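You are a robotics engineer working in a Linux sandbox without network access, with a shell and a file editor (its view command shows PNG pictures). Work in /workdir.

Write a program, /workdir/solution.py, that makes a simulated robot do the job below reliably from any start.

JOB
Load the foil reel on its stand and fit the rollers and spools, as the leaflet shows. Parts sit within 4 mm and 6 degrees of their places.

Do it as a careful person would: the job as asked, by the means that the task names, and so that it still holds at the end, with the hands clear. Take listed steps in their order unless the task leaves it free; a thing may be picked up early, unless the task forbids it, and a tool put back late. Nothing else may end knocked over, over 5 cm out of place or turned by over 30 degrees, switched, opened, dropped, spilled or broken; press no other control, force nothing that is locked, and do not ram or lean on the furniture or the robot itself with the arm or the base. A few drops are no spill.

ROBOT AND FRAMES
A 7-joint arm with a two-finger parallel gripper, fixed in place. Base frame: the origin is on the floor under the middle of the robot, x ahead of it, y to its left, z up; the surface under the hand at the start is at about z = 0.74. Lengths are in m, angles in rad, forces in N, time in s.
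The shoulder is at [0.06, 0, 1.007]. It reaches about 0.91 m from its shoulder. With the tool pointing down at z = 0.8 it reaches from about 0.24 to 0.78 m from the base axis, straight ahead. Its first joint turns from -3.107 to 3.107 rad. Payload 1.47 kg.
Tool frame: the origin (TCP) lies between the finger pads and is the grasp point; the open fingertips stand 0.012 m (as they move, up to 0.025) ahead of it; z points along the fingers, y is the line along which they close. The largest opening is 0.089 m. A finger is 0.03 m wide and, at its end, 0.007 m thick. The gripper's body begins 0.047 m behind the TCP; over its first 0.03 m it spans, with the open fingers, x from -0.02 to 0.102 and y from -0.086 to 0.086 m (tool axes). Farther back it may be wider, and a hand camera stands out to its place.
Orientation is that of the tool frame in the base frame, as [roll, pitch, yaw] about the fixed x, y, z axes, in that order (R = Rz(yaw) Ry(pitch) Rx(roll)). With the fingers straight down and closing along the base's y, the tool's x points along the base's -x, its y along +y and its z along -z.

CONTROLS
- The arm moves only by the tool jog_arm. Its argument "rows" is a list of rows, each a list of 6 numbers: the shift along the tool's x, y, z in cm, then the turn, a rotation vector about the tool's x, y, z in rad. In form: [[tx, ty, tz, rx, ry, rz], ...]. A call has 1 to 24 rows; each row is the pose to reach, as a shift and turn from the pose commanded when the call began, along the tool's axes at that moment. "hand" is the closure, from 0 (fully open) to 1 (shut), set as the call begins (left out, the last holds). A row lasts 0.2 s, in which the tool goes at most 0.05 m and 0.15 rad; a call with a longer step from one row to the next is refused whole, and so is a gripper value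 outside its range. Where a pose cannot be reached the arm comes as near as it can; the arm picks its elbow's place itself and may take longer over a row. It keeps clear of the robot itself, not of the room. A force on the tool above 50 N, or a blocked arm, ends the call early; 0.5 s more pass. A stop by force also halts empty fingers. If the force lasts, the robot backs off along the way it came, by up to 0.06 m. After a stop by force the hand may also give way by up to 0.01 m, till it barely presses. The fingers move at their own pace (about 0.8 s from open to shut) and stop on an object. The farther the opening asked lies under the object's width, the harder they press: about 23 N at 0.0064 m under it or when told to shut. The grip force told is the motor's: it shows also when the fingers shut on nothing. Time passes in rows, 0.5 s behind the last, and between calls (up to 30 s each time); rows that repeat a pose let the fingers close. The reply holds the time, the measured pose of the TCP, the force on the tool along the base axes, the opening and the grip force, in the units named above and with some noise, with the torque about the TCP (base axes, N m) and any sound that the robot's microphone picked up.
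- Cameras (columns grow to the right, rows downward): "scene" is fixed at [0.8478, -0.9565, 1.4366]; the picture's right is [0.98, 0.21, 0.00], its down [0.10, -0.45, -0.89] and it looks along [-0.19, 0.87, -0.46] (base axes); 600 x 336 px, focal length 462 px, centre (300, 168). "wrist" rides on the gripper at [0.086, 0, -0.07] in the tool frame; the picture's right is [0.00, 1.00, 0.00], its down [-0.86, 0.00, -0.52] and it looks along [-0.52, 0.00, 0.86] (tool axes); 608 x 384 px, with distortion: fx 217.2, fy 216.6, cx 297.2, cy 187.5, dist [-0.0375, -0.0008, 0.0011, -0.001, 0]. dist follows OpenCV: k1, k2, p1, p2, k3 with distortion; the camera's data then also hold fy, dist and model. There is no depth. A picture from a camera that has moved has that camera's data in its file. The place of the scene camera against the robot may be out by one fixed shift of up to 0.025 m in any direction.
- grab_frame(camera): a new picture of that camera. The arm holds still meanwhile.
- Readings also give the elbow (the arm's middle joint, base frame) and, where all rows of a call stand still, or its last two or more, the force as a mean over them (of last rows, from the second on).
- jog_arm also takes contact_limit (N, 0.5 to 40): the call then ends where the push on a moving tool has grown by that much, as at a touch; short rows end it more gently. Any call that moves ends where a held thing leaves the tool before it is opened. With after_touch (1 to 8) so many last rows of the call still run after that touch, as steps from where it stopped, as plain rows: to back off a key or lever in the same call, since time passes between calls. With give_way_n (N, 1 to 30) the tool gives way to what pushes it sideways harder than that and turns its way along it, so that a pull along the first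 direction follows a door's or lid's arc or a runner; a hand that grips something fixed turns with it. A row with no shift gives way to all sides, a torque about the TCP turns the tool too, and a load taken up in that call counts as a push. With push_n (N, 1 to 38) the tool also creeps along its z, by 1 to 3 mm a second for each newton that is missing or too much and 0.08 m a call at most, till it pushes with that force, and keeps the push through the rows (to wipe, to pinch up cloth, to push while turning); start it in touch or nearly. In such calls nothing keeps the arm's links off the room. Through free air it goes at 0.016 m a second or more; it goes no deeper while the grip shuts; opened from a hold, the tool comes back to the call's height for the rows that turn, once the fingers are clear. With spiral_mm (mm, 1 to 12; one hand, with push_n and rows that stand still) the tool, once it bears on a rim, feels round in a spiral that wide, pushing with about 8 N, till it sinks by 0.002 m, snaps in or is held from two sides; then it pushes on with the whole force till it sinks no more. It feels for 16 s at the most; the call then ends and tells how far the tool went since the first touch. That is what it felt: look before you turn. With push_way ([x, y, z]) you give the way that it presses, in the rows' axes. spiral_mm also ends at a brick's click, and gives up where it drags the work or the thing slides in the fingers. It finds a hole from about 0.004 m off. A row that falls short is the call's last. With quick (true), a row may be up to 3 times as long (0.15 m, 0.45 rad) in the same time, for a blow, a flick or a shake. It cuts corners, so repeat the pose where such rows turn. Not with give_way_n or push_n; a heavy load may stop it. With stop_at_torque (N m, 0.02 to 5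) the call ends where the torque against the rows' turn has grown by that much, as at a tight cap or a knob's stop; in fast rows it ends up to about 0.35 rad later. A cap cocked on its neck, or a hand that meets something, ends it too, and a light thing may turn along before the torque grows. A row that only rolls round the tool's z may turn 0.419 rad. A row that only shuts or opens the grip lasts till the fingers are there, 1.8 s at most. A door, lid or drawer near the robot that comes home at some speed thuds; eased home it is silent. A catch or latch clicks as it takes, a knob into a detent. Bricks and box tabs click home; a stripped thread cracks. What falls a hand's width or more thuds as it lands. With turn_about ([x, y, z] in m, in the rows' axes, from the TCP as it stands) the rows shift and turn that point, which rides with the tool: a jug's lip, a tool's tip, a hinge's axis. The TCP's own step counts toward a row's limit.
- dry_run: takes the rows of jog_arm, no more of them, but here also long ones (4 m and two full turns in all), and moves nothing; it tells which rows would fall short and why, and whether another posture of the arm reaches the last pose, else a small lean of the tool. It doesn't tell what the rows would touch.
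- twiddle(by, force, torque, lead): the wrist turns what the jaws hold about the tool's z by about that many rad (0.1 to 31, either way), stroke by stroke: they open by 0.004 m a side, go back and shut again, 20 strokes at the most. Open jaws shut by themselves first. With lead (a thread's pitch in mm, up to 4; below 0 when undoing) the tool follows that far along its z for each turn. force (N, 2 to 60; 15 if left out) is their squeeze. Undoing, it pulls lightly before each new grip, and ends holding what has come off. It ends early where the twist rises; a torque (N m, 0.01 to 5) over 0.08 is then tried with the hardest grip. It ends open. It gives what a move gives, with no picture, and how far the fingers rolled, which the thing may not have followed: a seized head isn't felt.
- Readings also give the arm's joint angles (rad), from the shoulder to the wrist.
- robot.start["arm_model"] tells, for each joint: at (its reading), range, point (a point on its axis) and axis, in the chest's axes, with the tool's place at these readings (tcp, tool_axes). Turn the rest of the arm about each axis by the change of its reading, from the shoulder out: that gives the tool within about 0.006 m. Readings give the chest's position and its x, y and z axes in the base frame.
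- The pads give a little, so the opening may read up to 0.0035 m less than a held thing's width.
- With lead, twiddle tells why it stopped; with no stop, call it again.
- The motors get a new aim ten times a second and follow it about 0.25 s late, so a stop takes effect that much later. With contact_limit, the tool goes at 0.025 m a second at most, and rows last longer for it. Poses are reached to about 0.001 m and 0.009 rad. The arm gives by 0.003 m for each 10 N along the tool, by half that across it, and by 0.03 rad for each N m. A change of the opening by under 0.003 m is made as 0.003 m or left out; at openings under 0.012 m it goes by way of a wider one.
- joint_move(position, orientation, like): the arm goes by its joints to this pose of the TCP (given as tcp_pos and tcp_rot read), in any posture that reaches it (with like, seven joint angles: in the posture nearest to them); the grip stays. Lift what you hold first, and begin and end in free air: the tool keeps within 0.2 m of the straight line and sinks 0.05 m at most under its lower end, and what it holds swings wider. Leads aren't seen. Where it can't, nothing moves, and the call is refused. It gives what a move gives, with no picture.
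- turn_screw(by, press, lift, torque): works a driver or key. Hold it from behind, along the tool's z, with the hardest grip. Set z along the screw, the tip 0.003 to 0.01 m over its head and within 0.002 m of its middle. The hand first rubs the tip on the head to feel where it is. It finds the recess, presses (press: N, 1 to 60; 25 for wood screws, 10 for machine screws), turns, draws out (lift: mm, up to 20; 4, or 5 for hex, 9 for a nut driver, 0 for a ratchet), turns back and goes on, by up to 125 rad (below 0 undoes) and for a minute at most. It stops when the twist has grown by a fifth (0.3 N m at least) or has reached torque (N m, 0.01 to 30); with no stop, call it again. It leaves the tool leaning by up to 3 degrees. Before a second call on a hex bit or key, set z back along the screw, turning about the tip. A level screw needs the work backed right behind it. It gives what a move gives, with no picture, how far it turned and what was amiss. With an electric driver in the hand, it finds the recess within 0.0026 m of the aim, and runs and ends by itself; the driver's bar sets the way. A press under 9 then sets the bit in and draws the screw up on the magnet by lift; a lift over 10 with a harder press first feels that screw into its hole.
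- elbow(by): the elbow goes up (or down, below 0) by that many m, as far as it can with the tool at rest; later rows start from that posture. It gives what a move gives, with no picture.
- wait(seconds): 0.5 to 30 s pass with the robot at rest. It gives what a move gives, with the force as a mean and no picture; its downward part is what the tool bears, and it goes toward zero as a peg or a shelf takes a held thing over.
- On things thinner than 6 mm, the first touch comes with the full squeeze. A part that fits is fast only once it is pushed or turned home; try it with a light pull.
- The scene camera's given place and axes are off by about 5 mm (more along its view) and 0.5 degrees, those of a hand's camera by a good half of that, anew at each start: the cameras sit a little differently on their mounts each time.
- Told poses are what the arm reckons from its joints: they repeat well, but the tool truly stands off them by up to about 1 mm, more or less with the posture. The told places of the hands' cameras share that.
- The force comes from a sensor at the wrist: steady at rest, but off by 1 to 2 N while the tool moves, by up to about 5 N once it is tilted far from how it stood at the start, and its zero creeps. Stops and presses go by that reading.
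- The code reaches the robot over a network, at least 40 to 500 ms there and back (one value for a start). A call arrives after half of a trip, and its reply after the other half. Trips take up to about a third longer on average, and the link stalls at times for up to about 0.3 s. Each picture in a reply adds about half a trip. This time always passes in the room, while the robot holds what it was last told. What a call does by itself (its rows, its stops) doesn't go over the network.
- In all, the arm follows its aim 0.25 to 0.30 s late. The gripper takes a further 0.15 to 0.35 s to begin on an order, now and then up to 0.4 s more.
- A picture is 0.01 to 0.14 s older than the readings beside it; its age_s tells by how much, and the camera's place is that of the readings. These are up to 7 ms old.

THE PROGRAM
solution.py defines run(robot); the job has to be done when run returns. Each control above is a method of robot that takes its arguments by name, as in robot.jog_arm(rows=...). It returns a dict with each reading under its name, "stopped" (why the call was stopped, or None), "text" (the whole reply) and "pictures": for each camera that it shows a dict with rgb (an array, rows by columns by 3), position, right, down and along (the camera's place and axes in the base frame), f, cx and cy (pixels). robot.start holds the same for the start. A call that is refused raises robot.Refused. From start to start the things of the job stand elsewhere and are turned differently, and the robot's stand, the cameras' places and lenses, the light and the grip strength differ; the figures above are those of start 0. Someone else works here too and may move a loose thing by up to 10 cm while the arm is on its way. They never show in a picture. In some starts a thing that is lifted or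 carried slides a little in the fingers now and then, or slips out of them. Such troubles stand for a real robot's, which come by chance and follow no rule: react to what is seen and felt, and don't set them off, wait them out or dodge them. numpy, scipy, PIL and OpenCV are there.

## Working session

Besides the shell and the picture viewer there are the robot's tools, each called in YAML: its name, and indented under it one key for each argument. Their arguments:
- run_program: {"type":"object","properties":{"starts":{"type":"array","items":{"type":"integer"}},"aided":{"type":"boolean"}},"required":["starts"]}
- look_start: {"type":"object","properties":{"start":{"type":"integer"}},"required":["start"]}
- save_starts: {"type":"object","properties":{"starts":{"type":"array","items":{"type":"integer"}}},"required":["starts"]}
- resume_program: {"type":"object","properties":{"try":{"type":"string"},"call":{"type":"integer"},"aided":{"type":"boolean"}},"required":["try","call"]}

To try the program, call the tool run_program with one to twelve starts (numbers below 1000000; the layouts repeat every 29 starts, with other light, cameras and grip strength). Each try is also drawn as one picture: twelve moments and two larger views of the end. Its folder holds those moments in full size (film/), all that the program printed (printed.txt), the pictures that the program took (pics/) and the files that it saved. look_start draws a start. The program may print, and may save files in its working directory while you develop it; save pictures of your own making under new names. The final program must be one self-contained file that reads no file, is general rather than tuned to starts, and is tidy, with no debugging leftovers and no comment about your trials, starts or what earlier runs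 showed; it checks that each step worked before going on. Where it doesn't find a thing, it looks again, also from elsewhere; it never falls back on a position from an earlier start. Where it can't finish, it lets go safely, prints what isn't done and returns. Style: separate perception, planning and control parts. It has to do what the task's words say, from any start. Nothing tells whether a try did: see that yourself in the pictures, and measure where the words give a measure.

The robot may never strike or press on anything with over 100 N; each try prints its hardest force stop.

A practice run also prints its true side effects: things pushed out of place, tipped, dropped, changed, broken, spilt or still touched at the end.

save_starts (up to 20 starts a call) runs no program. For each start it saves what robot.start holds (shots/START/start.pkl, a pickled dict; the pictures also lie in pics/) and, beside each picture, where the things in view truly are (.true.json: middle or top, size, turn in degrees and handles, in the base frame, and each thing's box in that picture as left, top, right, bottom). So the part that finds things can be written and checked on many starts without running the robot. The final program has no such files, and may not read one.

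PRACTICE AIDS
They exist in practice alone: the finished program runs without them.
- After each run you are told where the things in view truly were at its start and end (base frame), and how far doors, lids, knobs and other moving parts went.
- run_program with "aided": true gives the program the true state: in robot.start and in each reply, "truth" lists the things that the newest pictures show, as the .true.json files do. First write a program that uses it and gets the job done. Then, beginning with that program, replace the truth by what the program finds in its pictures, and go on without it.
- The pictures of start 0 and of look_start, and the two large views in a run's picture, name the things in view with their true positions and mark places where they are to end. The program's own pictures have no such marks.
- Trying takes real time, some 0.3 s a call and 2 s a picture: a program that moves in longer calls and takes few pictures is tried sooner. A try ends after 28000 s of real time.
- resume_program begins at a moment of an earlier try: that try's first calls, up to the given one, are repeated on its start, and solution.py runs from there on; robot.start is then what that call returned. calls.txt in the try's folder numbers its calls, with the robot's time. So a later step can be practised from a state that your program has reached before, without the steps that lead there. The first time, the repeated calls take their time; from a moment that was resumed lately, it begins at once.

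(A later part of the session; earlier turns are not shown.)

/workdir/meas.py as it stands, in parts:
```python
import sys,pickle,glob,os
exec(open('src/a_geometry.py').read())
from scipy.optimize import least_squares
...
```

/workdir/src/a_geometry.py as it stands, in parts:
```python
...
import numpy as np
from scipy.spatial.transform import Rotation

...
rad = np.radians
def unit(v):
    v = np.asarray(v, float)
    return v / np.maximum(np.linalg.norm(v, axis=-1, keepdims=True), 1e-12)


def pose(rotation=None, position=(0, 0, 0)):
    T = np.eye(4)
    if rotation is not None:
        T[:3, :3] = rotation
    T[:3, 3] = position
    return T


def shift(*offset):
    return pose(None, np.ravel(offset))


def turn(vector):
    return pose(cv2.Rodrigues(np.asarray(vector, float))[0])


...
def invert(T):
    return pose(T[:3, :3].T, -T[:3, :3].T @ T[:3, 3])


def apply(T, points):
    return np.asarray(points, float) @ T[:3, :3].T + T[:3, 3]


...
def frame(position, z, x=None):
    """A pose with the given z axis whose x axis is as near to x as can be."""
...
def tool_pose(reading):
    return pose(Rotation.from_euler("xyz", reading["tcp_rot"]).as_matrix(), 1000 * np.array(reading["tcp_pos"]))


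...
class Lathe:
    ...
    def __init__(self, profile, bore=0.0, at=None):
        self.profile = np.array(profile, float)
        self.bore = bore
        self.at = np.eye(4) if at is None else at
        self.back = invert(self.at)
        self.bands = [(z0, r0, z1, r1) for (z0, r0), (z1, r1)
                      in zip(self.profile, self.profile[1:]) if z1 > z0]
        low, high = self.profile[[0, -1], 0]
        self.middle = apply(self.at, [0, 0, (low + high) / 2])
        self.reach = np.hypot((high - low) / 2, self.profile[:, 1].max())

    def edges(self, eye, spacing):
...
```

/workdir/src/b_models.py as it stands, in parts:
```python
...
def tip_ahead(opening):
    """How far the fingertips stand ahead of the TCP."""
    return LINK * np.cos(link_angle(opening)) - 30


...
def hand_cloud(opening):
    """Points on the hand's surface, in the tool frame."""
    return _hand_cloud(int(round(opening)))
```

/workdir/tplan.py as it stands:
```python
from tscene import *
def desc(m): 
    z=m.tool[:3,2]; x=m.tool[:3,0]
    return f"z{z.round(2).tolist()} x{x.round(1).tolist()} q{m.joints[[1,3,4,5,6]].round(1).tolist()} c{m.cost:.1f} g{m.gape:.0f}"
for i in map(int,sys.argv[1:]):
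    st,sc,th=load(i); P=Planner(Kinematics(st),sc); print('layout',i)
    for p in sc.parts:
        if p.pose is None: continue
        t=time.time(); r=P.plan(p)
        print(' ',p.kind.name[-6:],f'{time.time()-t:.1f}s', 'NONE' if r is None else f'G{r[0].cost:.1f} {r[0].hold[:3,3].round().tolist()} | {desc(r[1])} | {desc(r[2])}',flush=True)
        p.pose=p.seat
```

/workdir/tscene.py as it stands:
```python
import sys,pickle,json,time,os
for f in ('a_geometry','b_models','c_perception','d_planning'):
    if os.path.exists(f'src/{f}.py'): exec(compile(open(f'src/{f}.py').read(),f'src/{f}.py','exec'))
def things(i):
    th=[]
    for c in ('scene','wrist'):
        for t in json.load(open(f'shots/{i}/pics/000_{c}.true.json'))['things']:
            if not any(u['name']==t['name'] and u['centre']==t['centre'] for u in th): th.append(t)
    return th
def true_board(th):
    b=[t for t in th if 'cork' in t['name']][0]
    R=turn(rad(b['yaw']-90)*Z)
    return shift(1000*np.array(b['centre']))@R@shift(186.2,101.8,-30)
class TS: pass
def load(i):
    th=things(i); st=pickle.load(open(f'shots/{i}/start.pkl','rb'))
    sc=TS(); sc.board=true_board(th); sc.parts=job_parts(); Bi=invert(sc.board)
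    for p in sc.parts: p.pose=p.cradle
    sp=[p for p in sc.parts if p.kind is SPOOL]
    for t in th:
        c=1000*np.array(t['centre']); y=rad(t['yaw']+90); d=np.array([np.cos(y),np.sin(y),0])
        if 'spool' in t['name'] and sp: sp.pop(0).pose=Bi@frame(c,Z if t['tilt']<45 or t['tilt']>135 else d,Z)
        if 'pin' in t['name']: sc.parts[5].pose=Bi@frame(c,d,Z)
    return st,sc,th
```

```bash
cd /workdir; python - <<'E'
from tscene import *
for i in list(range(34))+[58,59]:
    st=pickle.load(open(f'shots/{i}/start.pkl','rb')); c=st['pictures']['scene']
    print(i,np.round(c['position'],2),np.round(c['along'],2),round(c['f']),c['rgb'].shape,st['chest position'],np.round(st['joint angles'],1),st['tcp_pos'])
print(st['arm_model']); print(c.keys())
E
```

```text
0 [ 0.85 -0.96  1.44] [-0.19  0.87 -0.46] 462 (336, 600, 3) [0.0, 0.0, 1.0071] [ 0.9 -0.1  0.   2.   0.   1.3 -2.2] [0.3346, 0.358, 1.0275]
1 [-0.39  0.31  1.11] [ 0.96  0.1  -0.26] 462 (336, 600, 3) [0.0001, -0.0002, 1.0071] [ 1.6 -0.2  0.   1.8  0.   1.5 -1.5] [0.0487, 0.4146, 1.111]
2 [ 0.7  -0.7   1.15] [-0.18  0.94 -0.3 ] 462 (336, 600, 3) [-0.0, 0.0001, 1.007] [ 1.1 -0.2  0.   2.1  0.   1.2 -2. ] [0.231, 0.3937, 1.021]
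3 [ 0.64 -0.58  1.22] [-0.22  0.9  -0.37] 462 (336, 600, 3) [0.0, -0.0002, 1.007] [ 1.7 -0.3  0.   1.9  0.   1.5 -1.5] [0.0208, 0.3924, 1.1136]
4 [ 0.89 -0.97  1.43] [-0.28  0.85 -0.46] 462 (336, 600, 3) [0.0, -0.0002, 1.007] [ 0.7 -0.2  0.   1.9  0.   1.4 -2.5] [0.4043, 0.2639, 1.0735]
5 [ 0.93 -0.37  1.29] [-0.41  0.75 -0.52] 364 (336, 600, 3) [0.0001, -0.0003, 1.0069] [ 1.6 -0.6 -1.1  2.1 -0.5  1.4 -2.4] [0.4605, 0.102, 1.0211]
6 [-0.26  0.59  1.3 ] [ 0.76 -0.37 -0.53] 389 (336, 600, 3) [0.0001, -0.0001, 1.0069] [ 1.  -0.4 -0.4  2.1 -0.1  1.4 -2.5] [0.3846, 0.2003, 1.071]
7 [-0.18  0.73  1.24] [ 0.71 -0.52 -0.47] 391 (336, 600, 3) [-0.0, 0.0001, 1.0069] [ 0.7 -0.2  0.   1.9  0.   1.4 -2.4] [0.3665, 0.2837, 1.0765]
8 [ 1.09 -0.4   1.14] [-0.61  0.72 -0.34] 403 (336, 600, 3) [-0.0001, 0.0001, 1.0071] [ 1.4 -0.8 -1.   2.2 -0.6  1.5 -2.4] [0.4255, 0.0528, 1.0125]
9 [ 0.85 -0.95  1.43] [-0.26  0.86 -0.45] 462 (336, 600, 3) [0.0, 0.0, 1.007] [ 1.2 -0.9 -0.8  2.2 -0.6  1.7 -2.6] [0.3903, -0.0361, 1.0661]
10 [ 0.93 -0.44  1.25] [-0.33  0.83 -0.45] 395 (336, 600, 3) [0.0002, -0.0, 1.0071] [ 0.6  0.   0.   1.8 -0.   1.3 -2.5] [0.4403, 0.3018, 1.0477]
11 [ 0.71 -0.92  1.38] [-0.17  0.89 -0.42] 462 (336, 600, 3) [0.0001, 0.0002, 1.007] [ 1.3 -0.8 -1.   2.1 -0.7  1.6 -2.6] [0.4475, -0.0347, 1.0508]
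12 [ 0.8  -0.62  1.21] [-0.23  0.9  -0.36] 462 (336, 600, 3) [0.0, -0.0001, 1.0071] [ 1.5 -0.7 -1.2  1.9 -0.6  1.5 -2.8] [0.5065, -0.0606, 1.0415]
13 [ 0.84 -0.92  1.42] [-0.22  0.88 -0.43] 462 (336, 600, 3) [0.0001, 0.0002, 1.0068] [ 1.1 -0.2 -0.   2.1 -0.   1.2 -2. ] [0.2429, 0.3654, 1.0146]
14 [ 0.56 -0.68  1.14] [-0.06  0.95 -0.31] 453 (336, 600, 3) [0.0001, 0.0002, 1.0072] [-0.7 -0.3  0.4  2.2  0.1  1.2  2.8] [0.4539, -0.0899, 1.0108]
15 [ 0.6  -0.97  1.26] [-0.03  0.96 -0.28] 462 (336, 600, 3) [-0.0, -0.0, 1.0069] [ 1.2  0.1  0.   1.8 -0.   1.3 -1.9] [0.2129, 0.4834, 1.0257]
16 [ 0.93 -0.52  1.19] [-0.44  0.82 -0.37] 442 (336, 600, 3) [-0.0, -0.0002, 1.0073] [-1.9 -0.9  1.3  1.8  0.8  1.6  2.4] [0.5326, -0.0338, 1.0392]
17 [-0.4   0.42  1.19] [ 0.91 -0.18 -0.38] 417 (336, 600, 3) [0.0, 0.0, 1.0068] [ 1.3 -0.6 -0.6  2.1 -0.3  1.6 -2.4] [0.3677, 0.1282, 1.1038]
18 [ 0.6  -0.65  1.27] [-0.12  0.9  -0.41] 462 (336, 600, 3) [0.0001, 0.0, 1.007] [ 1.1 -0.1  0.   1.7  0.   1.5 -2. ] [0.264, 0.4082, 1.111]
19 [ 0.63 -0.51  1.25] [-0.12  0.9  -0.41] 458 (336, 600, 3) [0.0, -0.0001, 1.0069] [ 1.3  0.1  0.   1.6 -0.   1.5 -1.8] [0.1732, 0.4789, 1.1091]
20 [ 0.75 -0.57  1.25] [-0.23  0.86 -0.45] 398 (336, 600, 3) [0.0, 0.0002, 1.0068] [ 1.  -0.1  0.   2.   0.   1.2 -2.1] [0.2885, 0.3871, 1.0146]
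21 [ 0.99 -0.47  1.21] [-0.42  0.82 -0.38] 453 (336, 600, 3) [-0.0001, 0.0001, 1.0068] [ 1.2 -0.9 -0.8  2.1 -0.6  1.7 -2.6] [0.3911, -0.0232, 1.0858]
22 [ 0.82 -1.24  1.53] [-0.21  0.89 -0.4 ] 462 (336, 600, 3) [0.0001, 0.0001, 1.007] [ 1.2 -0.2  0.   2.   0.   1.4 -1.9] [0.1913, 0.3947, 1.0585]
23 [ 0.85 -0.74  1.08] [-0.28  0.93 -0.25] 460 (336, 600, 3) [0.0001, 0.0001, 1.007] [ 1.1 -0.5  0.   2.3  0.   1.3 -2. ] [0.202, 0.3065, 1.0268]
24 [ 0.78 -0.66  1.18] [-0.19  0.92 -0.35] 444 (336, 600, 3) [0.0, 0.0, 1.0071] [ 1.4 -0.   0.   1.9  0.   1.3 -1.8] [0.1523, 0.4579, 1.0296]
25 [-0.15  0.8   1.19] [ 0.6  -0.69 -0.4 ] 405 (336, 600, 3) [-0.0, 0.0002, 1.0072] [ 1.2 -0.6 -0.6  2.  -0.4  1.6 -2.5] [0.3792, 0.0971, 1.1167]
26 [ 0.69 -0.7   1.14] [-0.18  0.94 -0.29] 462 (336, 600, 3) [-0.0, -0.0002, 1.007] [ 0.7 -0.   0.   1.8  0.   1.3 -2.4] [0.4215, 0.3116, 1.0535]
27 [ 0.21 -0.62  1.29] [ 0.29  0.85 -0.44] 462 (336, 600, 3) [0.0001, 0.0, 1.007] [ 1.4 -0.7 -1.1  2.  -0.7  1.5 -2.7] [0.4769, -0.0667, 1.0322]
28 [-0.38  0.38  1.19] [ 0.92 -0.09 -0.37] 434 (336, 600, 3) [0.0, 0.0001, 1.007] [ 0.7  0.   0.1  1.9 -0.   1.2 -2.4] [0.4277, 0.3197, 1.0159]
29 [ 0.91 -0.63  1.22] [-0.31  0.85 -0.42] 401 (336, 600, 3) [-0.0, 0.0, 1.0072] [-1.7 -1.   0.8  2.1  0.7  1.8  2.2] [0.395, -0.0698, 1.0836]
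30 [ 1.05 -0.38  1.27] [-0.5   0.76 -0.42] 461 (336, 600, 3) [-0.0, -0.0002, 1.0072] [ 0.8 -0.2 -0.2  2.1 -0.   1.3 -2.5] [0.3965, 0.2387, 1.0461]
31 [-0.21  0.59  1.16] [ 0.79 -0.5  -0.36] 406 (336, 600, 3) [0.0, -0.0001, 1.007] [-0.7 -0.1  0.2  2.   0.   1.3  2.6] [0.4421, -0.2146, 1.0273]
32 [-0.85  0.51  1.16] [ 0.97 -0.14 -0.22] 462 (336, 600, 3) [-0.0001, 0.0001, 1.0069] [ 1.  -0.3 -0.7  2.2 -0.2  1.3 -2.8] [0.4554, 0.0828, 1.0172]
33 [ 0.78 -1.05  1.28] [-0.2   0.92 -0.33] 462 (336, 600, 3) [-0.0001, 0.0002, 1.007] [ 0.7  0.   0.   1.8  0.   1.3 -2.4] [0.4181, 0.3322, 1.0324]
58 [ 0.76 -0.67  1.25] [-0.16  0.88 -0.44] 414 (336, 600, 3) [0.0002, 0.0001, 1.007] [ 1.7 -0.8 -1.   1.9 -0.7  1.7 -2.4] [0.4585, 0.0646, 1.084]
59 [ 1.07 -0.42  1.08] [-0.52  0.83 -0.2 ] 462 (336, 600, 3) [0.0001, -0.0, 1.0071] [ 1.3 -0.2  0.   2.   0.   1.4 -1.8] [0.155, 0.3956, 1.0776]
{'at': [1.31161, -0.24417, 0.02059, 1.97973, 0.00471, 1.40586, -1.81113], 'range': [[-3.05433, 3.05433], [-2.02458, 2.05949], [-3.05433, 3.05433], [-0.05236, 3.15905], [-3.05433, 3.05433], [-1.65806, 3.10669], [-3.05433, 3.05433]], 'point': [[0.06, 0.0, 0.0], [0.06, 0.0, 0.0], [0.0419, -0.0685, 0.2843], [0.0539, -0.0189, 0.297], [0.1368, 0.3217, 0.3173], [0.1368, 0.3217, 0.3173], [0.1549, 0.3955, 0.2203]], 'axis': [[0.0, 0.0, 1.0], [-0.9666, 0.2563, 0.0], [-0.0619, -0.2336, 0.9704], [-0.9715, 0.2369, -0.005], [0.2345, 0.9582, -0.1641], [-0.9713, 0.2377, -0.0003], [0.0003, 0.0, -1.0]], 'slides': [False, False, False, False, False, False, False], 'tcp': [0.155, 0.3955, 0.0705], 'tool_axes': [[-1.0, -0.0003, -0.0003], [-0.0003, 1.0, 0.0], [0.0003, 0.0, -1.0]]}
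dict_keys(['position', 'right', 'down', 'along', 'f', 'cx', 'cy', 'age_s', 'rgb'])
```

```bash
cd /workdir; python - <<'E'
from tscene import *
ims=[]
for i in range(0,24):
    st=pickle.load(open(f'shots/{i}/start.pkl','rb')); ims.append(cv2.resize(st['pictures']['scene']['rgb'][...,::-1],(300,168),interpolation=cv2.INTER_AREA))
cv2.imwrite('v/a.png',np.vstack([np.hstack(ims[k:k+4]) for k in range(0,24,4)]))
E
```

```text
(no output)
```

View /workdir/v/a.png

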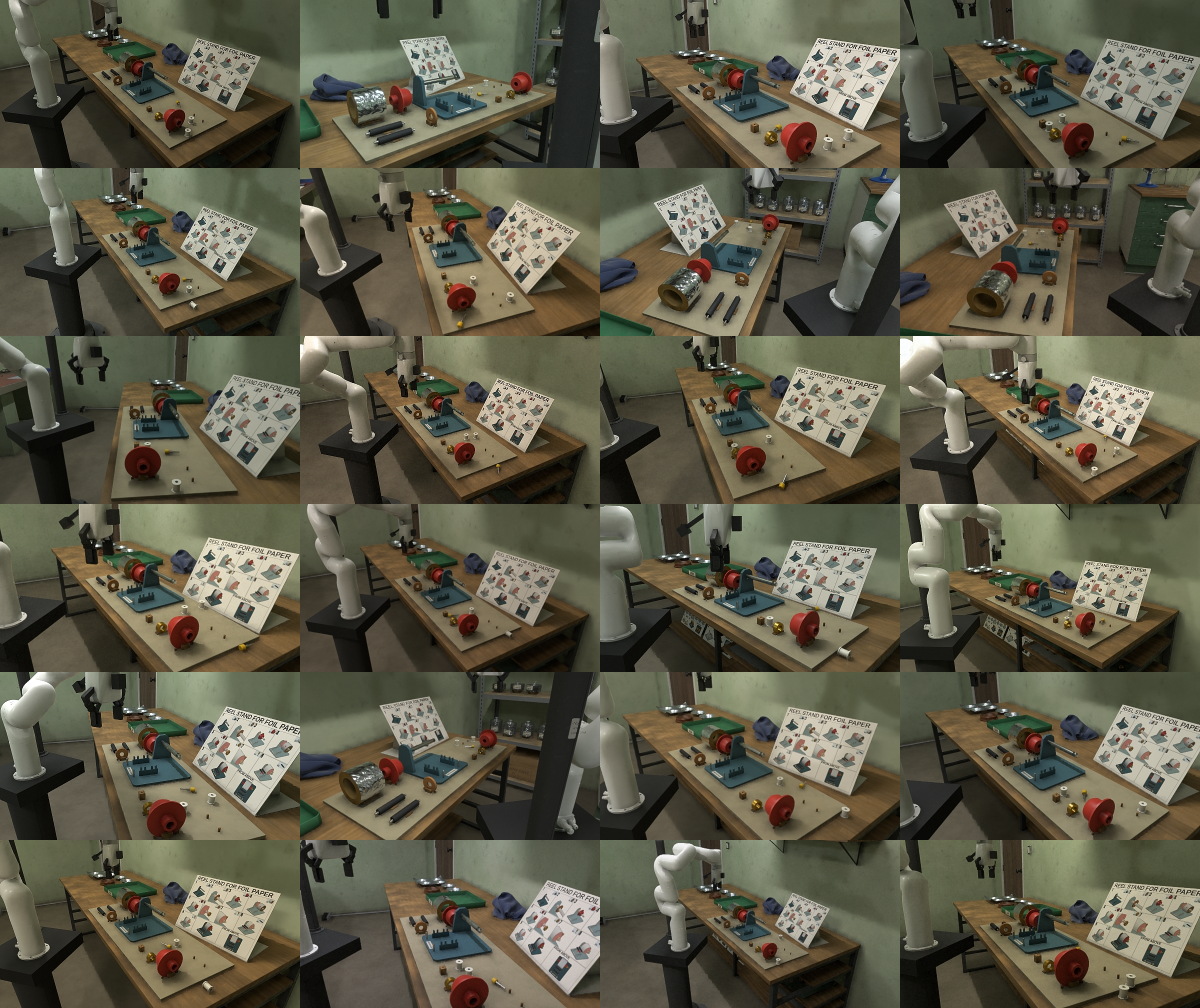

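```bash
cd /workdir; python - <<'E'
s=open('src/a_geometry.py').read()
s=s.replace("from scipy.spatial","from scipy import ndimage\nfrom scipy.spatial")
s=s.replace("""        self.reach = np.hypot((high - low) / 2, self.profile[:, 1].max())
""","""        radius = self.profile[:, 1].max()
        self.reach = np.hypot((high - low) / 2, radius)
        self.corners = apply(self.at, list(itertools.product((-radius, radius), (-radius, radius), (low, high))))
""")
open('src/a_geometry.py','w').write(s)
E
cat > src/d_planning.py <<'E'


# =============================================================================
# Planning
# =============================================================================

class Kinematics:
    """The arm's joints, from the robot's own description; poses are in the base frame."""

    LOW = np.array([-2.9, -1.0, -0.1, 0.45, -2.5, -1.2, -2.93])
    HIGH = np.array([2.9, 1.9, 0.1, 2.95, 2.5, 2.85, 2.93])
    STRAIGHT_WRIST = 0.2
    MOVING = [0, 1, 3, 4, 5, 6]  # the third joint stays at zero, which keeps the elbow up

    def __init__(self, start):
        model = start["arm_model"]
        chest = pose(np.array(start["chest axes"], float).T, 1000 * np.array(start["chest position"]))
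        self.at = np.array(model["at"])
        self.points = apply(chest, 1000 * np.array(model["point"]))
        self.axes = unit(np.array(model["axis"]) @ chest[:3, :3].T)
        self.tool = tool_pose(start)
        self.shoulder = self.points[1]

    def forward(self, joints):
        """Tool poses, and a point on and the direction of each joint's axis, for rows of joint angles."""
        T = np.tile(np.eye(4), (len(joints), 1, 1))
        points, axes = [], []
        for point, axis, angle in zip(self.points, self.axes, (joints - self.at).T):
            points.append(T[:, :3, :3] @ point + T[:, :3, 3])
            axes.append(T[:, :3, :3] @ axis)
            cross = np.cross(np.eye(3), axis)
            R = np.eye(3) + np.sin(angle)[:, None, None] * cross + (1 - np.cos(angle))[:, None, None] * (cross @ cross)
            T[:, :3, 3] += np.einsum("nij,nj->ni", T[:, :3, :3], point - R @ point)
            T[:, :3, :3] = T[:, :3, :3] @ R
        return T @ self.tool, np.stack(points, 1), np.stack(axes, 1)

    def track(self, goals, seeds, rounds=16):
        """The joint angles near the seeds that reach the goals, and what each posture costs."""
        joints = np.array(seeds, float)
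        joints[:, 2] = 0
        reached = np.zeros(len(joints), bool)
        for _ in range(rounds):
            todo = np.flatnonzero(~reached)
            if not len(todo):
                break
            T, points, axes = self.forward(joints[todo])
            twist = Rotation.from_matrix(goals[todo, :3, :3] @ T[:, :3, :3].transpose(0, 2, 1)).as_rotvec()
            error = np.hstack([(goals[todo, :3, 3] - T[:, :3, 3]) / 300, twist])
            J = np.concatenate([np.cross(axes, T[:, None, :3, 3] - points) / 300, axes], 2)[:, self.MOVING]
            step = (J @ np.linalg.solve(J.transpose(0, 2, 1) @ J + 2e-4 * np.eye(6), error[..., None]))[..., 0]
            step *= 0.6 / np.maximum(np.abs(step).max(1, keepdims=True), 0.6)
            joints[np.ix_(todo, self.MOVING)] += step
            joints[:, 3] = np.maximum(joints[:, 3], self.LOW[3] - 0.03)
            reached[todo] = np.abs(error).max(1) < 1e-3
        margins = np.column_stack([np.minimum(joints - self.LOW, self.HIGH - joints)[:, self.MOVING],
                                   np.abs(joints[:, 5]) - self.STRAIGHT_WRIST])
        cost = 6 * np.sum(np.maximum(0.35 - margins, 0) ** 2, 1) + 0.05 * joints[:, 4] ** 2 + 0.2 * (joints[:, 5] < 0)
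        return joints, np.where(reached & (margins.min(1) > 0), cost, np.inf)

    def solve_with_wrist(self, goals, bend):
        wrist = goals[:, :3, 3] - 230 * goals[:, :3, 2] - self.shoulder
        heading = np.arctan2(wrist[:, 1], wrist[:, 0])
        outward = np.column_stack([np.cos(heading), np.sin(heading), 0 * heading])
        pointing = goals[:, :3, 2]
        ahead, aside = np.sum(pointing * outward, 1), np.cross(outward, pointing)[:, 2]
        elbow = np.interp(np.linalg.norm(wrist, axis=1), [250, 450, 600, 700], [2.7, 2.0, 1.3, 0.8])
        dip = np.interp(elbow, [0.8, 2.7], [0.3, 1.2])
        seeds = np.column_stack([
            heading, dip + np.pi / 2 - elbow, 0 * heading, elbow,
            np.arctan2(bend * aside, bend * (-np.cos(dip) * pointing[:, 2] - np.sin(dip) * ahead)),
            bend * np.arccos(np.clip(np.cos(dip) * ahead - np.sin(dip) * pointing[:, 2], -0.9, 0.95)), 0 * heading])
        turned = self.forward(seeds)[0][:, :3, :3].transpose(0, 2, 1) @ goals[:, :3, :3]
        seeds[:, 6] = np.arctan2(turned[:, 1, 0] - turned[:, 0, 1], turned[:, 0, 0] + turned[:, 1, 1])
        joints, _ = self.track(goals, seeds)
        joints[:, [4, 6]] = (joints[:, [4, 6]] + np.pi) % (2 * np.pi) - np.pi
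        return self.track(goals, joints, 1)

    def solve(self, goals):
        """An easy posture for each goal, and its cost (infinite where there is none)."""
        goals = np.array(goals)
        joints, cost = self.solve_with_wrist(goals, 1)
        poor = np.flatnonzero((cost > 0.5) & (joints[:, 5] < 1.3) & (joints[:, 3] > 1.5))
        if len(poor):
            other, price = self.solve_with_wrist(goals[poor], -1)
            better = price < cost[poor]
            joints[poor[better]], cost[poor[better]] = other[better], price[better]
        return joints, cost

    def links(self, joints):
        """Centres and radii of balls that cover the wrist and the forearm."""
        T, points, axes = self.forward(joints)
        balls = [(T[:, :3, 3] - back * T[:, :3, 2], 50) for back in (175, 215, 255)]
        balls += [(points[:, 4] - back * axes[:, 4], 55) for back in (70, 150, 230, 310)]
        balls += [(points[:, 4], 72), (points[:, 3], 75)]
        return np.stack([centre for centre, _ in balls], 1), np.array([radius for _, radius in balls])


class Room:
    """How far the points of the work space are from the nearest of some solids, kept on a grid."""

    CORNER, STEP, SHAPE = np.array([-600.0, -270.0, -22.0]), 2.5, np.array([500, 264, 128])
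    RANGE, GRAIN = 25.0, 0.2

    def __init__(self, solids, base=None):
        self.grid = np.full(self.SHAPE, self.RANGE / self.GRAIN, np.int8) if base is None else base.grid.copy()
        self.bulky = [solid for solid in solids if solid.reach > 18] + ([] if base is None else base.bulky)
        for solid in solids:
            low, high = (np.clip(np.ceil((corner - self.CORNER) / self.STEP), 0, self.SHAPE).astype(int)
                         for corner in (solid.corners.min(0) - self.RANGE, solid.corners.max(0) + self.RANGE))
            for x in range(low[0], high[0], 16):
                cells = np.s_[x:min(x + 16, high[0]), low[1]:high[1], low[2]:high[2]]
                distance = solid.distance(self.CORNER + self.STEP * np.moveaxis(np.mgrid[cells], 0, -1))
                self.grid[cells] = np.minimum(self.grid[cells], np.round(np.maximum(distance, -9) / self.GRAIN))

    def gaps(self, cloud, poses):
        """The least distance of the cloud from the solids, at each of the poses."""
        poses = np.array(poses)
        turns = (poses[:, :3, :3] / self.STEP).astype(np.float32)
        cells = turns @ cloud.T.astype(np.float32) + ((poses[:, :3, 3] - self.CORNER) / self.STEP)[..., None].astype(np.float32)
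        cells = np.clip(cells, 0, (self.SHAPE - 1).astype(np.float32)[:, None])
        index = (cells + 0.5).astype(np.int32)
        distance = self.grid[index[:, 0], index[:, 1], index[:, 2]].astype(np.float32)
        least = distance.min(1, keepdims=True)
        close = (distance < least + 2 / self.GRAIN) & (np.abs(least * self.GRAIN - 4) < 6)
        distance[close] = ndimage.map_coordinates(self.grid, cells.transpose(1, 0, 2)[:, close], np.float32, order=1)
        return distance.min(1) * self.GRAIN

    def ball_gap(self, centres, radii):
        return min((solid.distance(centres) - radii).min() for solid in self.bulky)


class Grasp:
    """A way to hold a part: its pose in the tool frame and the opening at which the pads touch it."""

    def __init__(self, hold, width, cost=0.0):
        self.hold, self.width, self.cost = hold, width, cost


def on_pad(points, tip, margin):
    """The share of the points (tool x and z) that lie on the pad by at least the margin."""
    return np.mean((np.abs(points[:, 0]) < PAD_HALF - margin) & (points[:, 2] < tip - margin)
                   & (points[:, 2] > tip - PAD_LENGTH + margin))


def round_grasps(kind):
    """Grasps across a round stretch, with the tool leaning along the part's axis by various angles."""
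    grasps = []
    for (low, high, radius), lean in itertools.product(kind.sections, range(-180, 180, 15)):
        tip, turned = tip_ahead(2 * radius), turn(rad(lean) * Y)
        stretch = np.linspace(max(low, (low + high) / 2 - 18), min(high, (low + high) / 2 + 18), 13)
        for across, deep in itertools.product((-12, -7, 0, 7, 12), (4, 6.5, 10, 15, 21)):
            hold = shift(across, 0, tip - deep) @ turned @ shift(0, 0, -(low + high) / 2)
            line = apply(hold, stretch[:, None] * Z)
            shares = [on_pad(line, tip, margin) for margin in (0, 2, 4, 6)]
            if shares[0] < 0.65:
                continue
            ends = on_pad(line[[0, -1]], tip, 1) if kind is SPOOL else 1  # only its flanges touch the pads
            lever = abs(apply(hold, kind.balance * Z)[0])
            cost = 3 * (1 - np.mean(shares)) + 1.5 * (1 - ends) + 0.01 * lever + 0.3 * abs(np.sin(2 * rad(lean)))
            grasps.append(Grasp(hold, 2 * radius, cost + 0.005 * abs(deep - 12)))
    return grasps


def wall_grasps(kind):
    """Grasps of the reel by its wall, one finger in the core, the tool askew so as to pass the shaft."""
    grasps = []
    for skew, deep, camera, inner in itertools.product((0, 35, 40, 45, 50, 55), (4, 8, 12, 16, 24), (-1, 1), (-1, 1)):
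        a = rad(skew)
        half_chord = PAD_HALF / np.cos(a) + deep * np.tan(a) / 2
        if half_chord > 31 or (skew == 0 and (camera < 0 or deep < 16)):
            continue
        level = np.sqrt(kind.bore ** 2 - half_chord ** 2)
        width = kind.radius - level
        pointing = np.array([np.sin(a) * camera, 0, -np.cos(a)])
        tip = np.array([camera * (half_chord - PAD_HALF * np.cos(a)), level + width / 2,
                        kind.half_length - deep - PAD_HALF * np.sin(a)])
        tool = frame(tip - tip_ahead(width) * pointing, pointing, -camera * inner * np.cross(Y, pointing))
        grasps.append(Grasp(invert(tool), width, 6 / deep + 0.01 * skew))
    return grasps


def end_grasps(kind):
    """Grasps by the end faces, good only for moving a part to a better place."""
    width = 2 * kind.half_length
    if width > MAX_OPENING - 12:
        return []
    return [Grasp(frame([across, 0, tip_ahead(width) - deep], side * Y), width, 1 + 4 / deep)
            for across, deep, side in itertools.product((-8, 0, 8), (4, 7, 11), (-1, 1))]


@functools.lru_cache(maxsize=None)
def grasps_of(kind):
    """The grasps of a kind in which no more of the hand than the pads comes near it, best first."""
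    grasps = []
    for grasp in wall_grasps(kind) if kind is REEL else round_grasps(kind):
        gap = kind.solid(grasp.hold).distance(hand_cloud(grasp.width + 6)).min()
        if gap > 1.2:
            grasp.cost += 0.4 * max(2.5 - gap, 0)
            grasps.append(grasp)
    return sorted(grasps, key=lambda grasp: grasp.cost)


class Move:
    """A tool pose with its posture; where a part is taken or left, also the opening to come and go with."""

    def __init__(self, tool, joints, cost=0.0):
        self.tool, self.joints, self.cost = tool, joints, cost
        self.gape = None


class Planner:
    """Chooses grasps, postures and paths, in the board frame, from what the scene holds."""

    STAND_OFF, LIFT = 50.0, 25.0

    def __init__(self, kinematics, scene):
        self.kinematics, self.scene = kinematics, scene
        self.fixtures = Room([s for s in STAND + HOLDERS if s.reach > 3] + CRADLES + KEEP_OUT + [BOARD, TABLE])

    def room(self, without=None):
        return Room([p.solid() for p in self.scene.parts if p.pose is not None and p is not without], self.fixtures)

    def in_base(self, poses):
        return self.scene.board @ np.array(poses)

    def arm_gap(self, room, joints):
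        centres, radii = self.kinematics.links(np.array(joints))
        from_column = np.linalg.norm((centres[:, :3] - self.kinematics.shoulder)[..., :2], axis=-1).min() - 150
        return min(room.ball_gap(apply(invert(self.scene.board), centres), radii), from_column)

    def follow(self, poses, joints):
        """The postures along the poses, starting from joints; None where the arm cannot follow."""
        path, cost = self.kinematics.track(self.in_base(poses), np.tile(joints, (len(poses), 1)))
        return path if np.isfinite(cost).all() and np.abs(np.diff(path, axis=0)).max() < 0.3 else None

    @staticmethod
    def line(tool, offset, spacing=8.0):
        count = int(np.linalg.norm(offset) / spacing) + 2
        return [shift(share * np.asarray(offset)) @ tool for share in np.linspace(0, 1, count)]

    # ----- taking and leaving parts

    @staticmethod
    def spins(poses):
        """The poses turned all round their z axes, one of each with its x axis as far up as it goes."""
        return np.array([at @ turn(roll * Z) for at in poses for roll in
                         np.arctan2(at[2, 1], at[2, 0]) * (abs(at[2, 2]) < 0.95) + rad(np.arange(0, 360, 10))])

    @staticmethod
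    def squeeze_cost(gap):
        return np.where(gap > 0.8, 0.05 * np.maximum(6 - gap, 0) ** 2, np.inf)

    def options(self, grasps, spins, room):
        """For each grasp, the tool poses on the spins that are free and in reach, cheapest first."""
        tools = spins[None] @ np.array([invert(grasp.hold) for grasp in grasps])[:, None]
        up = tools[..., 2, :]
        cost = 0.5 * (1 + up[..., 2]) + 0.3 * np.abs(up[..., 1]) + np.maximum(-up[..., 0], 0)
        cost[(up[..., 2] > 0.2) | (up[..., 3] - 47 * up[..., 2] - 40 * np.abs(up[..., 1]) < TABLE_Z)] = np.inf
        tight = np.zeros(cost.shape)
        for k, grasp in enumerate(grasps):
            hopeful = np.isfinite(cost[k])
            if hopeful.any():
                tight[k, hopeful] = self.squeeze_cost(room.gaps(hand_cloud(grasp.width + 4)[::3], tools[k, hopeful]))
        hopeful = np.isfinite(cost + tight)
        joints = np.zeros(cost.shape + (7,))
        if hopeful.any():
            joints[hopeful], strain = self.kinematics.solve(self.in_base(tools[hopeful]))
            cost[hopeful] += strain
        return [[(cost[g, k] + tight[g, k], Move(tools[g, k], joints[g, k], cost[g, k]))
                 for k in np.argsort(cost[g] + tight[g]) if np.isfinite(cost[g, k] + tight[g, k])]
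                for g in range(len(grasps))]

    def vet(self, move, grasp, kind, room, carry, spares):
        """What it costs in tight spots to come with open jaws to a part's pose and to carry it by carry."""
        back, carried = self.line(move.tool, -self.STAND_OFF * move.tool[:3, 2]), self.line(move.tool, carry)
        least = room.gaps(hand_cloud(grasp.width), carried).min()
        solid = kind.solid(grasp.hold)
        best = np.inf
        for spare in spares if least > 0.8 else ():
            gape = min(grasp.width + spare, MAX_OPENING)
            own = min(solid.distance(hand_cloud(gape) - way * Z).min() for way in (0, 8, 16, 28))
            cost = (self.squeeze_cost(min(least, room.gaps(hand_cloud(gape), back).min()))
                    + self.squeeze_cost(own + 6 - min(spares[0] / 2, 5)))
            if own > 1 and cost < best:
                best, move.gape = float(cost), gape
        if np.isfinite(best):
            paths = [self.follow(poses, move.joints) for poses in (back, carried)]
            if any(path is None for path in paths) or self.arm_gap(room, np.vstack(paths)) < 8:
                return np.inf
        return best

    def cheapest(self, options, ceiling, *terms):
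        best = None
        for hope, move in options:
            if hope >= ceiling - 0.05:
                break
            move.cost += self.vet(move, *terms)
            if move.cost < ceiling:
                best, ceiling = move, move.cost
        return best

    def transfer(self, part, grasps, source, goals, carry, room):
        """The best of the grasps to take the part from source to one of the goals: (grasp, take, leave)."""
        sources = self.spins([source, source @ turn(np.pi * X)] if part.kind is REEL else [source])
        goals = self.spins(goals)
        best, ceiling, patience = None, np.inf, 4
        for first in range(0, len(grasps), 30):
            batch = grasps[first:first + 30]
            patience -= best is not None
            if batch[0].cost > ceiling - 0.2 or patience == 0:
                break
            pairs = [(g, t) for g, t in zip(batch, self.options(batch, sources, room)) if t]
            leaves = self.options([g for g, _ in pairs], goals, room) if pairs else []
            hopes = [(g.cost + t[0][0] + s[0][0], g, t, s) for (g, t), s in zip(pairs, leaves) if s]
            for hope, grasp, takes, leaves in sorted(hopes, key=lambda entry: entry[0]):
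                if hope > ceiling - 0.1:
                    break
                left = ceiling - grasp.cost
                take = self.cheapest(takes, left - leaves[0][0], grasp, part.kind, room, self.LIFT * Z, (16, 11, 7))
                leave = take and self.cheapest(leaves, left - take.cost, grasp, part.kind, room, carry, (9, 6))
                if leave:
                    best, ceiling = (grasp, take, leave), grasp.cost + take.cost + leave.cost
        return best

    def plan(self, part, source=None):
        """How to take the part from where it is straight to its seat; None if no grasp does both."""
        seats = [part.seat, part.seat @ turn(np.pi * X)] if part.kind.reversible else [part.seat]
        source = part.pose if source is None else source
        return self.transfer(part, grasps_of(part.kind), source, seats, -part.run * part.way, self.room(part))
E
export OMP_NUM_THREADS=1 OPENBLAS_NUM_THREADS=1
cat > tik.py <<'E'
from tscene import *
st,sc,th=load(3); K=Kinematics(st)
rng=np.random.default_rng(0)
q=np.column_stack([rng.uniform(a,b,6000) for a,b in [(-.5,1.7),(-.3,1.2),(0,0),(.6,2.8),(-2,2),(-1,2.5),(-2.7,2.7)]])
T,P,A=K.forward(q); ok=(T[:,2,2]<0.2)&(T[:,2,3]>750)&(T[:,2,3]<1150)&(abs(q[:,5])>.25); T=T[ok]; q=q[ok]; print(ok.sum())
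t=time.time(); j,c=K.solve(T); print(np.isfinite(c).mean(),np.isfinite(c[q[:,5]<0]).mean(),time.time()-t)
for q2,q4 in((1.1,.8),(.5,1.8),(0,2.6),(.3,2.6)):
    T,P,A=K.forward(np.array([[0,q2,0,q4,0,1.2,0]])); print(q2,q4,np.arcsin(-A[0,4,2]),np.linalg.norm(P[0,4]-P[0,1]))
t=time.time(); P=Planner(K,sc); print(time.time()-t); t=time.time(); P.room(); print(time.time()-t)
E
python tik.py; timeout 500 python tplan.py 3 0
```

```text
1994
0.9694082246740221 0.8760162601626016 0.063873291015625
1.1 0.8 0.32909025684311183 635.9465933803423
0.5 1.8 0.7290902562240665 497.40943372303326
0 2.6 1.0290902558099546 298.11125673512936
0.3 2.6 1.3290902527234818 298.1112567351293
1.610952377319336
0.10660696029663086
layout 3
  e disc 0.9s G1.6 [12.0, 0.0, 11.0] | z[0.0, 0.0, -1.0] x[1.0, 0.0, 0.0] q[0.1, 2.5, -0.0, 0.5, 2.0] c0.0 g76 | z[-0.0, 0.0, -1.0] x[-1.0, 0.0, 0.0] q[0.4, 1.9, 0.0, 0.9, -1.4] c1.0 g69
  e cone 0.7s G1.3 [15.0, 0.0, 11.0] | z[0.0, -0.0, -1.0] x[-1.0, -0.0, -0.0] q[0.5, 1.9, 0.0, 0.8, -1.3] c0.0 g89 | z[0.0, -0.0, -1.0] x[-1.0, -0.0, -0.0] q[0.4, 1.9, 0.0, 0.9, -1.5] c0.0 g84
  l reel 1.1s G1.9 [30.0, 46.0, 45.0] | z[-0.77, 0.0, -0.64] x[-0.6, 0.0, 0.8] q[0.4, 2.1, 1.3, 0.9, -2.3] c0.3 g45 | z[-0.77, 0.0, -0.64] x[-0.6, 0.0, 0.8] q[0.5, 1.8, 0.8, 1.3, -2.4] c1.4 g35
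  e cone 0.4s G1.2 [-32.0, 0.0, 18.0] | z[-0.0, 0.0, -1.0] x[1.0, 0.0, -0.0] q[0.5, 1.9, -0.0, 0.8, 0.7] c0.2 g52 | z[-0.0, 0.0, -1.0] x[1.0, 0.0, -0.0] q[0.4, 1.9, -0.0, 0.9, 1.4] c0.1 g45
  collar 0.9s G0.0 [0.0, 0.0, 18.0] | z[0.0, 0.0, -1.0] x[1.0, 0.0, 0.0] q[0.3, 2.3, -0.0, 0.6, 0.9] c0.0 g54 | z[0.0, 0.0, -1.0] x[1.0, 0.0, 0.0] q[0.4, 1.9, -0.0, 0.9, 1.4] c1.2 g47
  ck pin 0.7s G1.8 [-26.0, 0.0, 21.0] | z[0.1, -0.14, -0.98] x[-0.8, -0.6, -0.0] q[1.0, 1.0, -0.2, 1.2, -2.7] c1.2 g25 | z[-1.0, -0.0, -0.0] x[-0.0, -0.0, 1.0] q[1.1, 1.1, 1.1, 2.1, -2.4] c1.0 g27
  roller 0.7s NONE
  roller 0.2s G2.0 [0.0, 0.0, 21.0] | z[0.0, -0.0, -1.0] x[-1.0, -0.0, -0.0] q[0.3, 2.3, -0.0, 0.6, -0.8] c0.4 g38 | z[-0.0, 0.0, -1.0] x[1.0, -0.0, -0.0] q[0.1, 2.5, -0.0, 0.6, 1.6] c0.1 g28
   spool 0.3s G1.6 [0.0, 0.0, 15.0] | z[0.0, -0.0, -1.0] x[-0.6, 0.8, -0.0] q[0.3, 2.2, -0.0, 0.6, -1.1] c0.0 g42 | z[-0.0, -0.0, -1.0] x[0.2, 1.0, -0.0] q[0.0, 2.6, -0.0, 0.5, 0.3] c0.1 g35
   spool 0.1s G1.6 [0.0, 0.0, 15.0] | z[-0.0, -0.0, -1.0] x[1.0, 0.1, -0.0] q[0.2, 2.4, -0.0, 0.5, 0.9] c0.0 g42 | z[-0.0, -0.0, -1.0] x[0.2, 1.0, -0.0] q[0.0, 2.6, -0.0, 0.5, 0.0] c0.1 g35
layout 0
  e disc 0.8s G1.6 [12.0, 0.0, 11.0] | z[0.0, -0.0, -1.0] x[-1.0, -0.0, -0.0] q[0.1, 2.5, -0.0, 0.6, -1.7] c0.0 g76 | z[0.0, -0.0, -1.0] x[-1.0, -0.0, -0.0] q[0.5, 1.6, -0.0, 1.0, -1.8] c1.0 g69
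  e cone 0.3s G1.3 [15.0, 0.0, 11.0] | z[0.0, -0.0, -1.0] x[-1.0, -0.0, -0.0] q[0.5, 1.8, -0.0, 0.8, -1.6] c0.0 g89 | z[0.0, -0.0, -1.0] x[-1.0, -0.0, -0.0] q[0.6, 1.6, -0.0, 1.0, -1.9] c0.0 g84
  l reel 1.8s NONE
  e cone 0.5s G1.2 [-32.0, 0.0, 18.0] | z[-0.0, 0.34, -0.94] x[1.0, 0.0, -0.0] q[1.0, 1.0, 0.4, 1.0, 0.3] c0.3 g52 | z[-0.0, 0.0, -1.0] x[1.0, 0.0, -0.0] q[0.7, 1.3, 0.0, 1.1, 1.1] c0.1 g45
  collar 0.9s G0.0 [0.0, 0.0, 18.0] | z[0.0, -0.0, -1.0] x[-1.0, -0.0, -0.0] q[0.8, 1.5, -0.0, 0.9, -2.4] c0.0 g54 | z[0.0, -0.0, -1.0] x[-1.0, -0.0, -0.0] q[0.7, 1.3, -0.0, 1.1, -2.0] c1.2 g47
  ck pin 0.5s G1.7 [-31.0, 0.0, 18.0] | z[0.0, -0.0, -1.0] x[-0.9, 0.3, -0.0] q[1.1, 0.8, -0.0, 1.2, -1.9] c0.6 g34 | z[-0.77, 0.64, -0.0] x[-0.0, 0.0, 1.0] q[1.1, 1.2, 1.4, 1.7, -2.3] c0.7 g27
  roller 0.2s G2.0 [0.0, 0.0, 21.0] | z[0.0, 0.0, -1.0] x[1.0, 0.0, 0.0] q[0.3, 2.3, 0.0, 0.6, 1.8] c0.4 g38 | z[0.0, 0.64, -0.77] x[1.0, -0.0, 0.0] q[0.4, 2.4, -1.1, -0.5, 2.1] c0.6 g31
  roller 0.2s G2.0 [0.0, 0.0, 21.0] | z[0.0, -0.0, -1.0] x[-1.0, -0.0, -0.0] q[0.1, 2.5, -0.0, 0.5, -1.3] c0.4 g38 | z[-0.0, 0.0, -1.0] x[1.0, -0.0, -0.0] q[0.3, 2.1, 0.0, 0.7, 1.2] c0.1 g28
   spool 0.3s G1.9 [-7.0, 0.0, 15.0] | z[0.5, 0.04, -0.87] x[0.9, 0.1, 0.5] q[1.1, 1.0, -0.5, 0.6, 0.9] c0.8 g42 | z[0.17, -0.47, -0.87] x[0.3, -0.8, 0.5] q[0.5, 1.9, -0.3, 1.2, 2.8] c0.9 g35
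   spool 0.5s G1.9 [-7.0, 0.0, 15.0] | z[0.48, 0.13, -0.87] x[0.8, 0.2, 0.5] q[1.1, 1.1, -0.5, 0.6, 0.8] c0.8 g42 | z[0.17, -0.47, -0.87] x[0.3, -0.8, 0.5] q[0.6, 1.8, -0.4, 1.2, 2.6] c0.7 g35
```

```bash
cd /workdir; export OMP_NUM_THREADS=1 OPENBLAS_NUM_THREADS=1
cat > tdbg.py <<'E'
from tscene import *
np.set_printoptions(suppress=True,linewidth=200)
def dbg(i,k,gi,side):
    st,sc,th=load(i); P=Planner(Kinematics(st),sc)
    for p in sc.parts[:k]: p.pose=p.seat
    p=sc.parts[k]; room=P.room(p); gs=grasps_of(p.kind)
    for g in [gs[j] for j in gi]:
        print('grasp',round(g.cost,2),g.hold[:3,3].round(),g.hold[:3,2].round(2),g.width)
        at=p.seat if side else p.pose
        tools=P.spins([at,at@turn(np.pi*X)])@invert(g.hold)
        gap=room.gaps(hand_cloud(g.width+4),tools); j,c=P.kinematics.solve(P.in_base(tools))
        for t,a,b,d in zip(tools,gap,j,c):
            if a>0 and t[2,2]<0.2: print('  ',t[:3,2].round(2),t[:3,0].round(1),t[:3,1].round(1),round(a,1),b[[1,3,4,5,6]].round(2),round(d,2))
if __name__=='__main__':
    dbg(3,6,[0],1)
    for g in grasps_of(REEL): print(round(g.cost,2),g.hold[:3,3].round(),g.hold[:3,2].round(2),round(g.width,1),end=' | ')
E
python tdbg.py
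```

```text
grasp 0.66 [ 0.  0. 10.] [-0.71  0.   -0.71] 22
0.25 [  0. -47.  49.] [ 0.  0. -1.] 25.1 | 0.25 [ 0. 47. 49.] [ 0. -0. -1.] 25.1 | 0.38 [  0. -47.  57.] [ 0.  0. -1.] 25.1 | 0.38 [ 0. 47. 57.] [ 0. -0. -1.] 25.1 | 0.68 [21. 44. 29.] [-0.57  0.   -0.82] 33.0 | 0.68 [-21. -44.  29.] [ 0.57  0.   -0.82] 33.0 | 0.68 [ 21. -44.  29.] [-0.57  0.   -0.82] 33.0 | 0.68 [-21.  44.  29.] [ 0.57 -0.   -0.82] 33.0 | 0.78 [26. 44. 32.] [-0.64  0.   -0.77] 32.6 | 0.78 [-26. -44.  32.] [ 0.64  0.   -0.77] 32.6 | 0.78 [ 26. -44.  32.] [-0.64  0.   -0.77] 32.6 | 0.78 [-26.  44.  32.] [ 0.64 -0.   -0.77] 32.6 | 0.82 [23. 45. 37.] [-0.57  0.   -0.82] 30.5 | 0.82 [-23. -45.  37.] [ 0.57  0.   -0.82] 30.5 | 0.82 [ 23. -45.  37.] [-0.57  0.   -0.82] 30.5 | 0.82 [-23.  45.  37.] [ 0.57 -0.   -0.82] 30.5 | 0.84 [23. 42. 24.] [-0.64  0.   -0.77] 36.2 | 0.84 [-23. -42.  24.] [ 0.64  0.   -0.77] 36.2 | 0.84 [ 23. -42.  24.] [-0.64  0.   -0.77] 36.2 | 0.84 [-23.  42.  24.] [ 0.64 -0.   -0.77] 36.2 | 0.91 [28. 42. 26.] [-0.71  0.   -0.71] 35.7 | 0.91 [-28. -42.  26.] [ 0.71  0.   -0.71] 35.7 | 0.91 [ 28. -42.  26.] [-0.71  0.   -0.71] 35.7 | 0.91 [-28.  42.  26.] [ 0.71 -0.   -0.71] 35.7 | 0.94 [27. 44. 36.] [-0.64  0.   -0.77] 31.1 | 0.94 [-27. -44.  36.] [ 0.64  0.   -0.77] 31.1 | 0.94 [ 27. -44.  36.] [-0.64  0.   -0.77] 31.1 | 0.94 [-27.  44.  36.] [ 0.64 -0.   -0.77] 31.1 | 1.01 [24. 45. 41.] [-0.57  0.   -0.82] 29.4 | 1.01 [-24. -45.  41.] [ 0.57  0.   -0.82] 29.4 | 1.01 [ 24. -45.  41.] [-0.57  0.   -0.82] 29.4 | 1.01 [-24.  45.  41.] [ 0.57 -0.   -0.82] 29.4 | 1.1 [30. 43. 31.] [-0.71  0.   -0.71] 33.5 | 1.1 [-30. -43.  31.] [ 0.71  0.   -0.71] 33.5 | 1.1 [ 30. -43.  31.] [-0.71  0.   -0.71] 33.5 | 1.1 [-30.  43.  31.] [ 0.71 -0.   -0.71] 33.5 | 1.17 [25. 46. 45.] [-0.57  0.   -0.82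] 28.4 | 1.17 [-25. -46.  45.] [ 0.57  0.   -0.82] 28.4 | 1.17 [ 25. -46.  45.] [-0.57  0.   -0.82] 28.4 | 1.17 [-25.  46.  45.] [ 0.57 -0.   -0.82] 28.4 | 1.2 [31. 44. 35.] [-0.71  0.   -0.71] 31.6 | 1.2 [-31. -44.  35.] [ 0.71  0.   -0.71] 31.6 | 1.2 [ 31. -44.  35.] [-0.71  0.   -0.71] 31.6 | 1.2 [-31.  44.  35.] [ 0.71 -0.   -0.71] 31.6 | 1.2 [32. 41. 24.] [-0.77  0.   -0.64] 37.3 | 1.2 [-32. -41.  24.] [ 0.77  0.   -0.64] 37.3 | 1.2 [ 32. -41.  24.] [-0.77  0.   -0.64] 37.3 | 1.2 [-32.  41.  24.] [ 0.77 -0.   -0.64] 37.3 | 1.24 [28. 45. 41.] [-0.64  0.   -0.77] 29.7 | 1.24 [-28. -45.  41.] [ 0.64  0.   -0.77] 29.7 | 1.24 [ 28. -45.  41.] [-0.64  0.   -0.77] 29.7 | 1.24 [-28.  45.  41.] [ 0.64 -0.   -0.77] 29.7 | 1.41 [34. 43. 29.] [-0.77  0.   -0.64] 34.4 | 1.41 [-34. -43.  29.] [ 0.77  0.   -0.64] 34.4 | 1.41 [ 34. -43.  29.] [-0.77  0.   -0.64] 34.4 | 1.41 [-34.  43.  29.] [ 0.77 -0.   -0.64] 34.4 | 1.85 [26. 46. 50.] [-0.57  0.   -0.82] 27.5 | 1.85 [-26. -46.  50.] [ 0.57  0.   -0.82] 27.5 | 1.85 [ 26. -46.  50.] [-0.57  0.   -0.82] 27.5 | 1.85 [-26.  46.  50.] [ 0.57 -0.   -0.82] 27.5 | 1.9 [30. 46. 45.] [-0.64  0.   -0.77] 28.5 | 1.9 [-30. -46.  45.] [ 0.64  0.   -0.77] 28.5 | 1.9 [ 30. -46.  45.] [-0.64  0.   -0.77] 28.5 | 1.9 [-30.  46.  45.] [ 0.64 -0.   -0.77] 28.5 | 2.04 [35. 44. 33.] [-0.77  0.   -0.64] 32.0 | 2.04 [-35. -44.  33.] [ 0.77  0.   -0.64] 32.0 | 2.04 [ 35. -44.  33.] [-0.77  0.   -0.64] 32.0 | 2.04 [-35.  44.  33.] [ 0.77 -0.   -0.64] 32.0 | 2.09 [33. 45. 39.] [-0.71  0.   -0.71] 29.9 | 2.09 [-33. -45.  39.] [ 0.71  0.   -0.71] 29.9 | 2.09 [ 33. -45.  39.] [-0.71  0.   -0.71] 29.9 | 2.09 [-33.  45.  39.] [ 0.71 -0.   -0.71] 29.9 | 2.22 [38. 42. 26.] [-0.82  0.   -0.57] 35.5 | 2.22 [-38. -42.  26.] [ 0.82  0.   -0.57] 35.5 | 2.22 [ 38. -42.  26.]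 [-0.82  0.   -0.57] 35.5 | 2.22 [-38.  42.  26.] [ 0.82 -0.   -0.57] 35.5 | 
```

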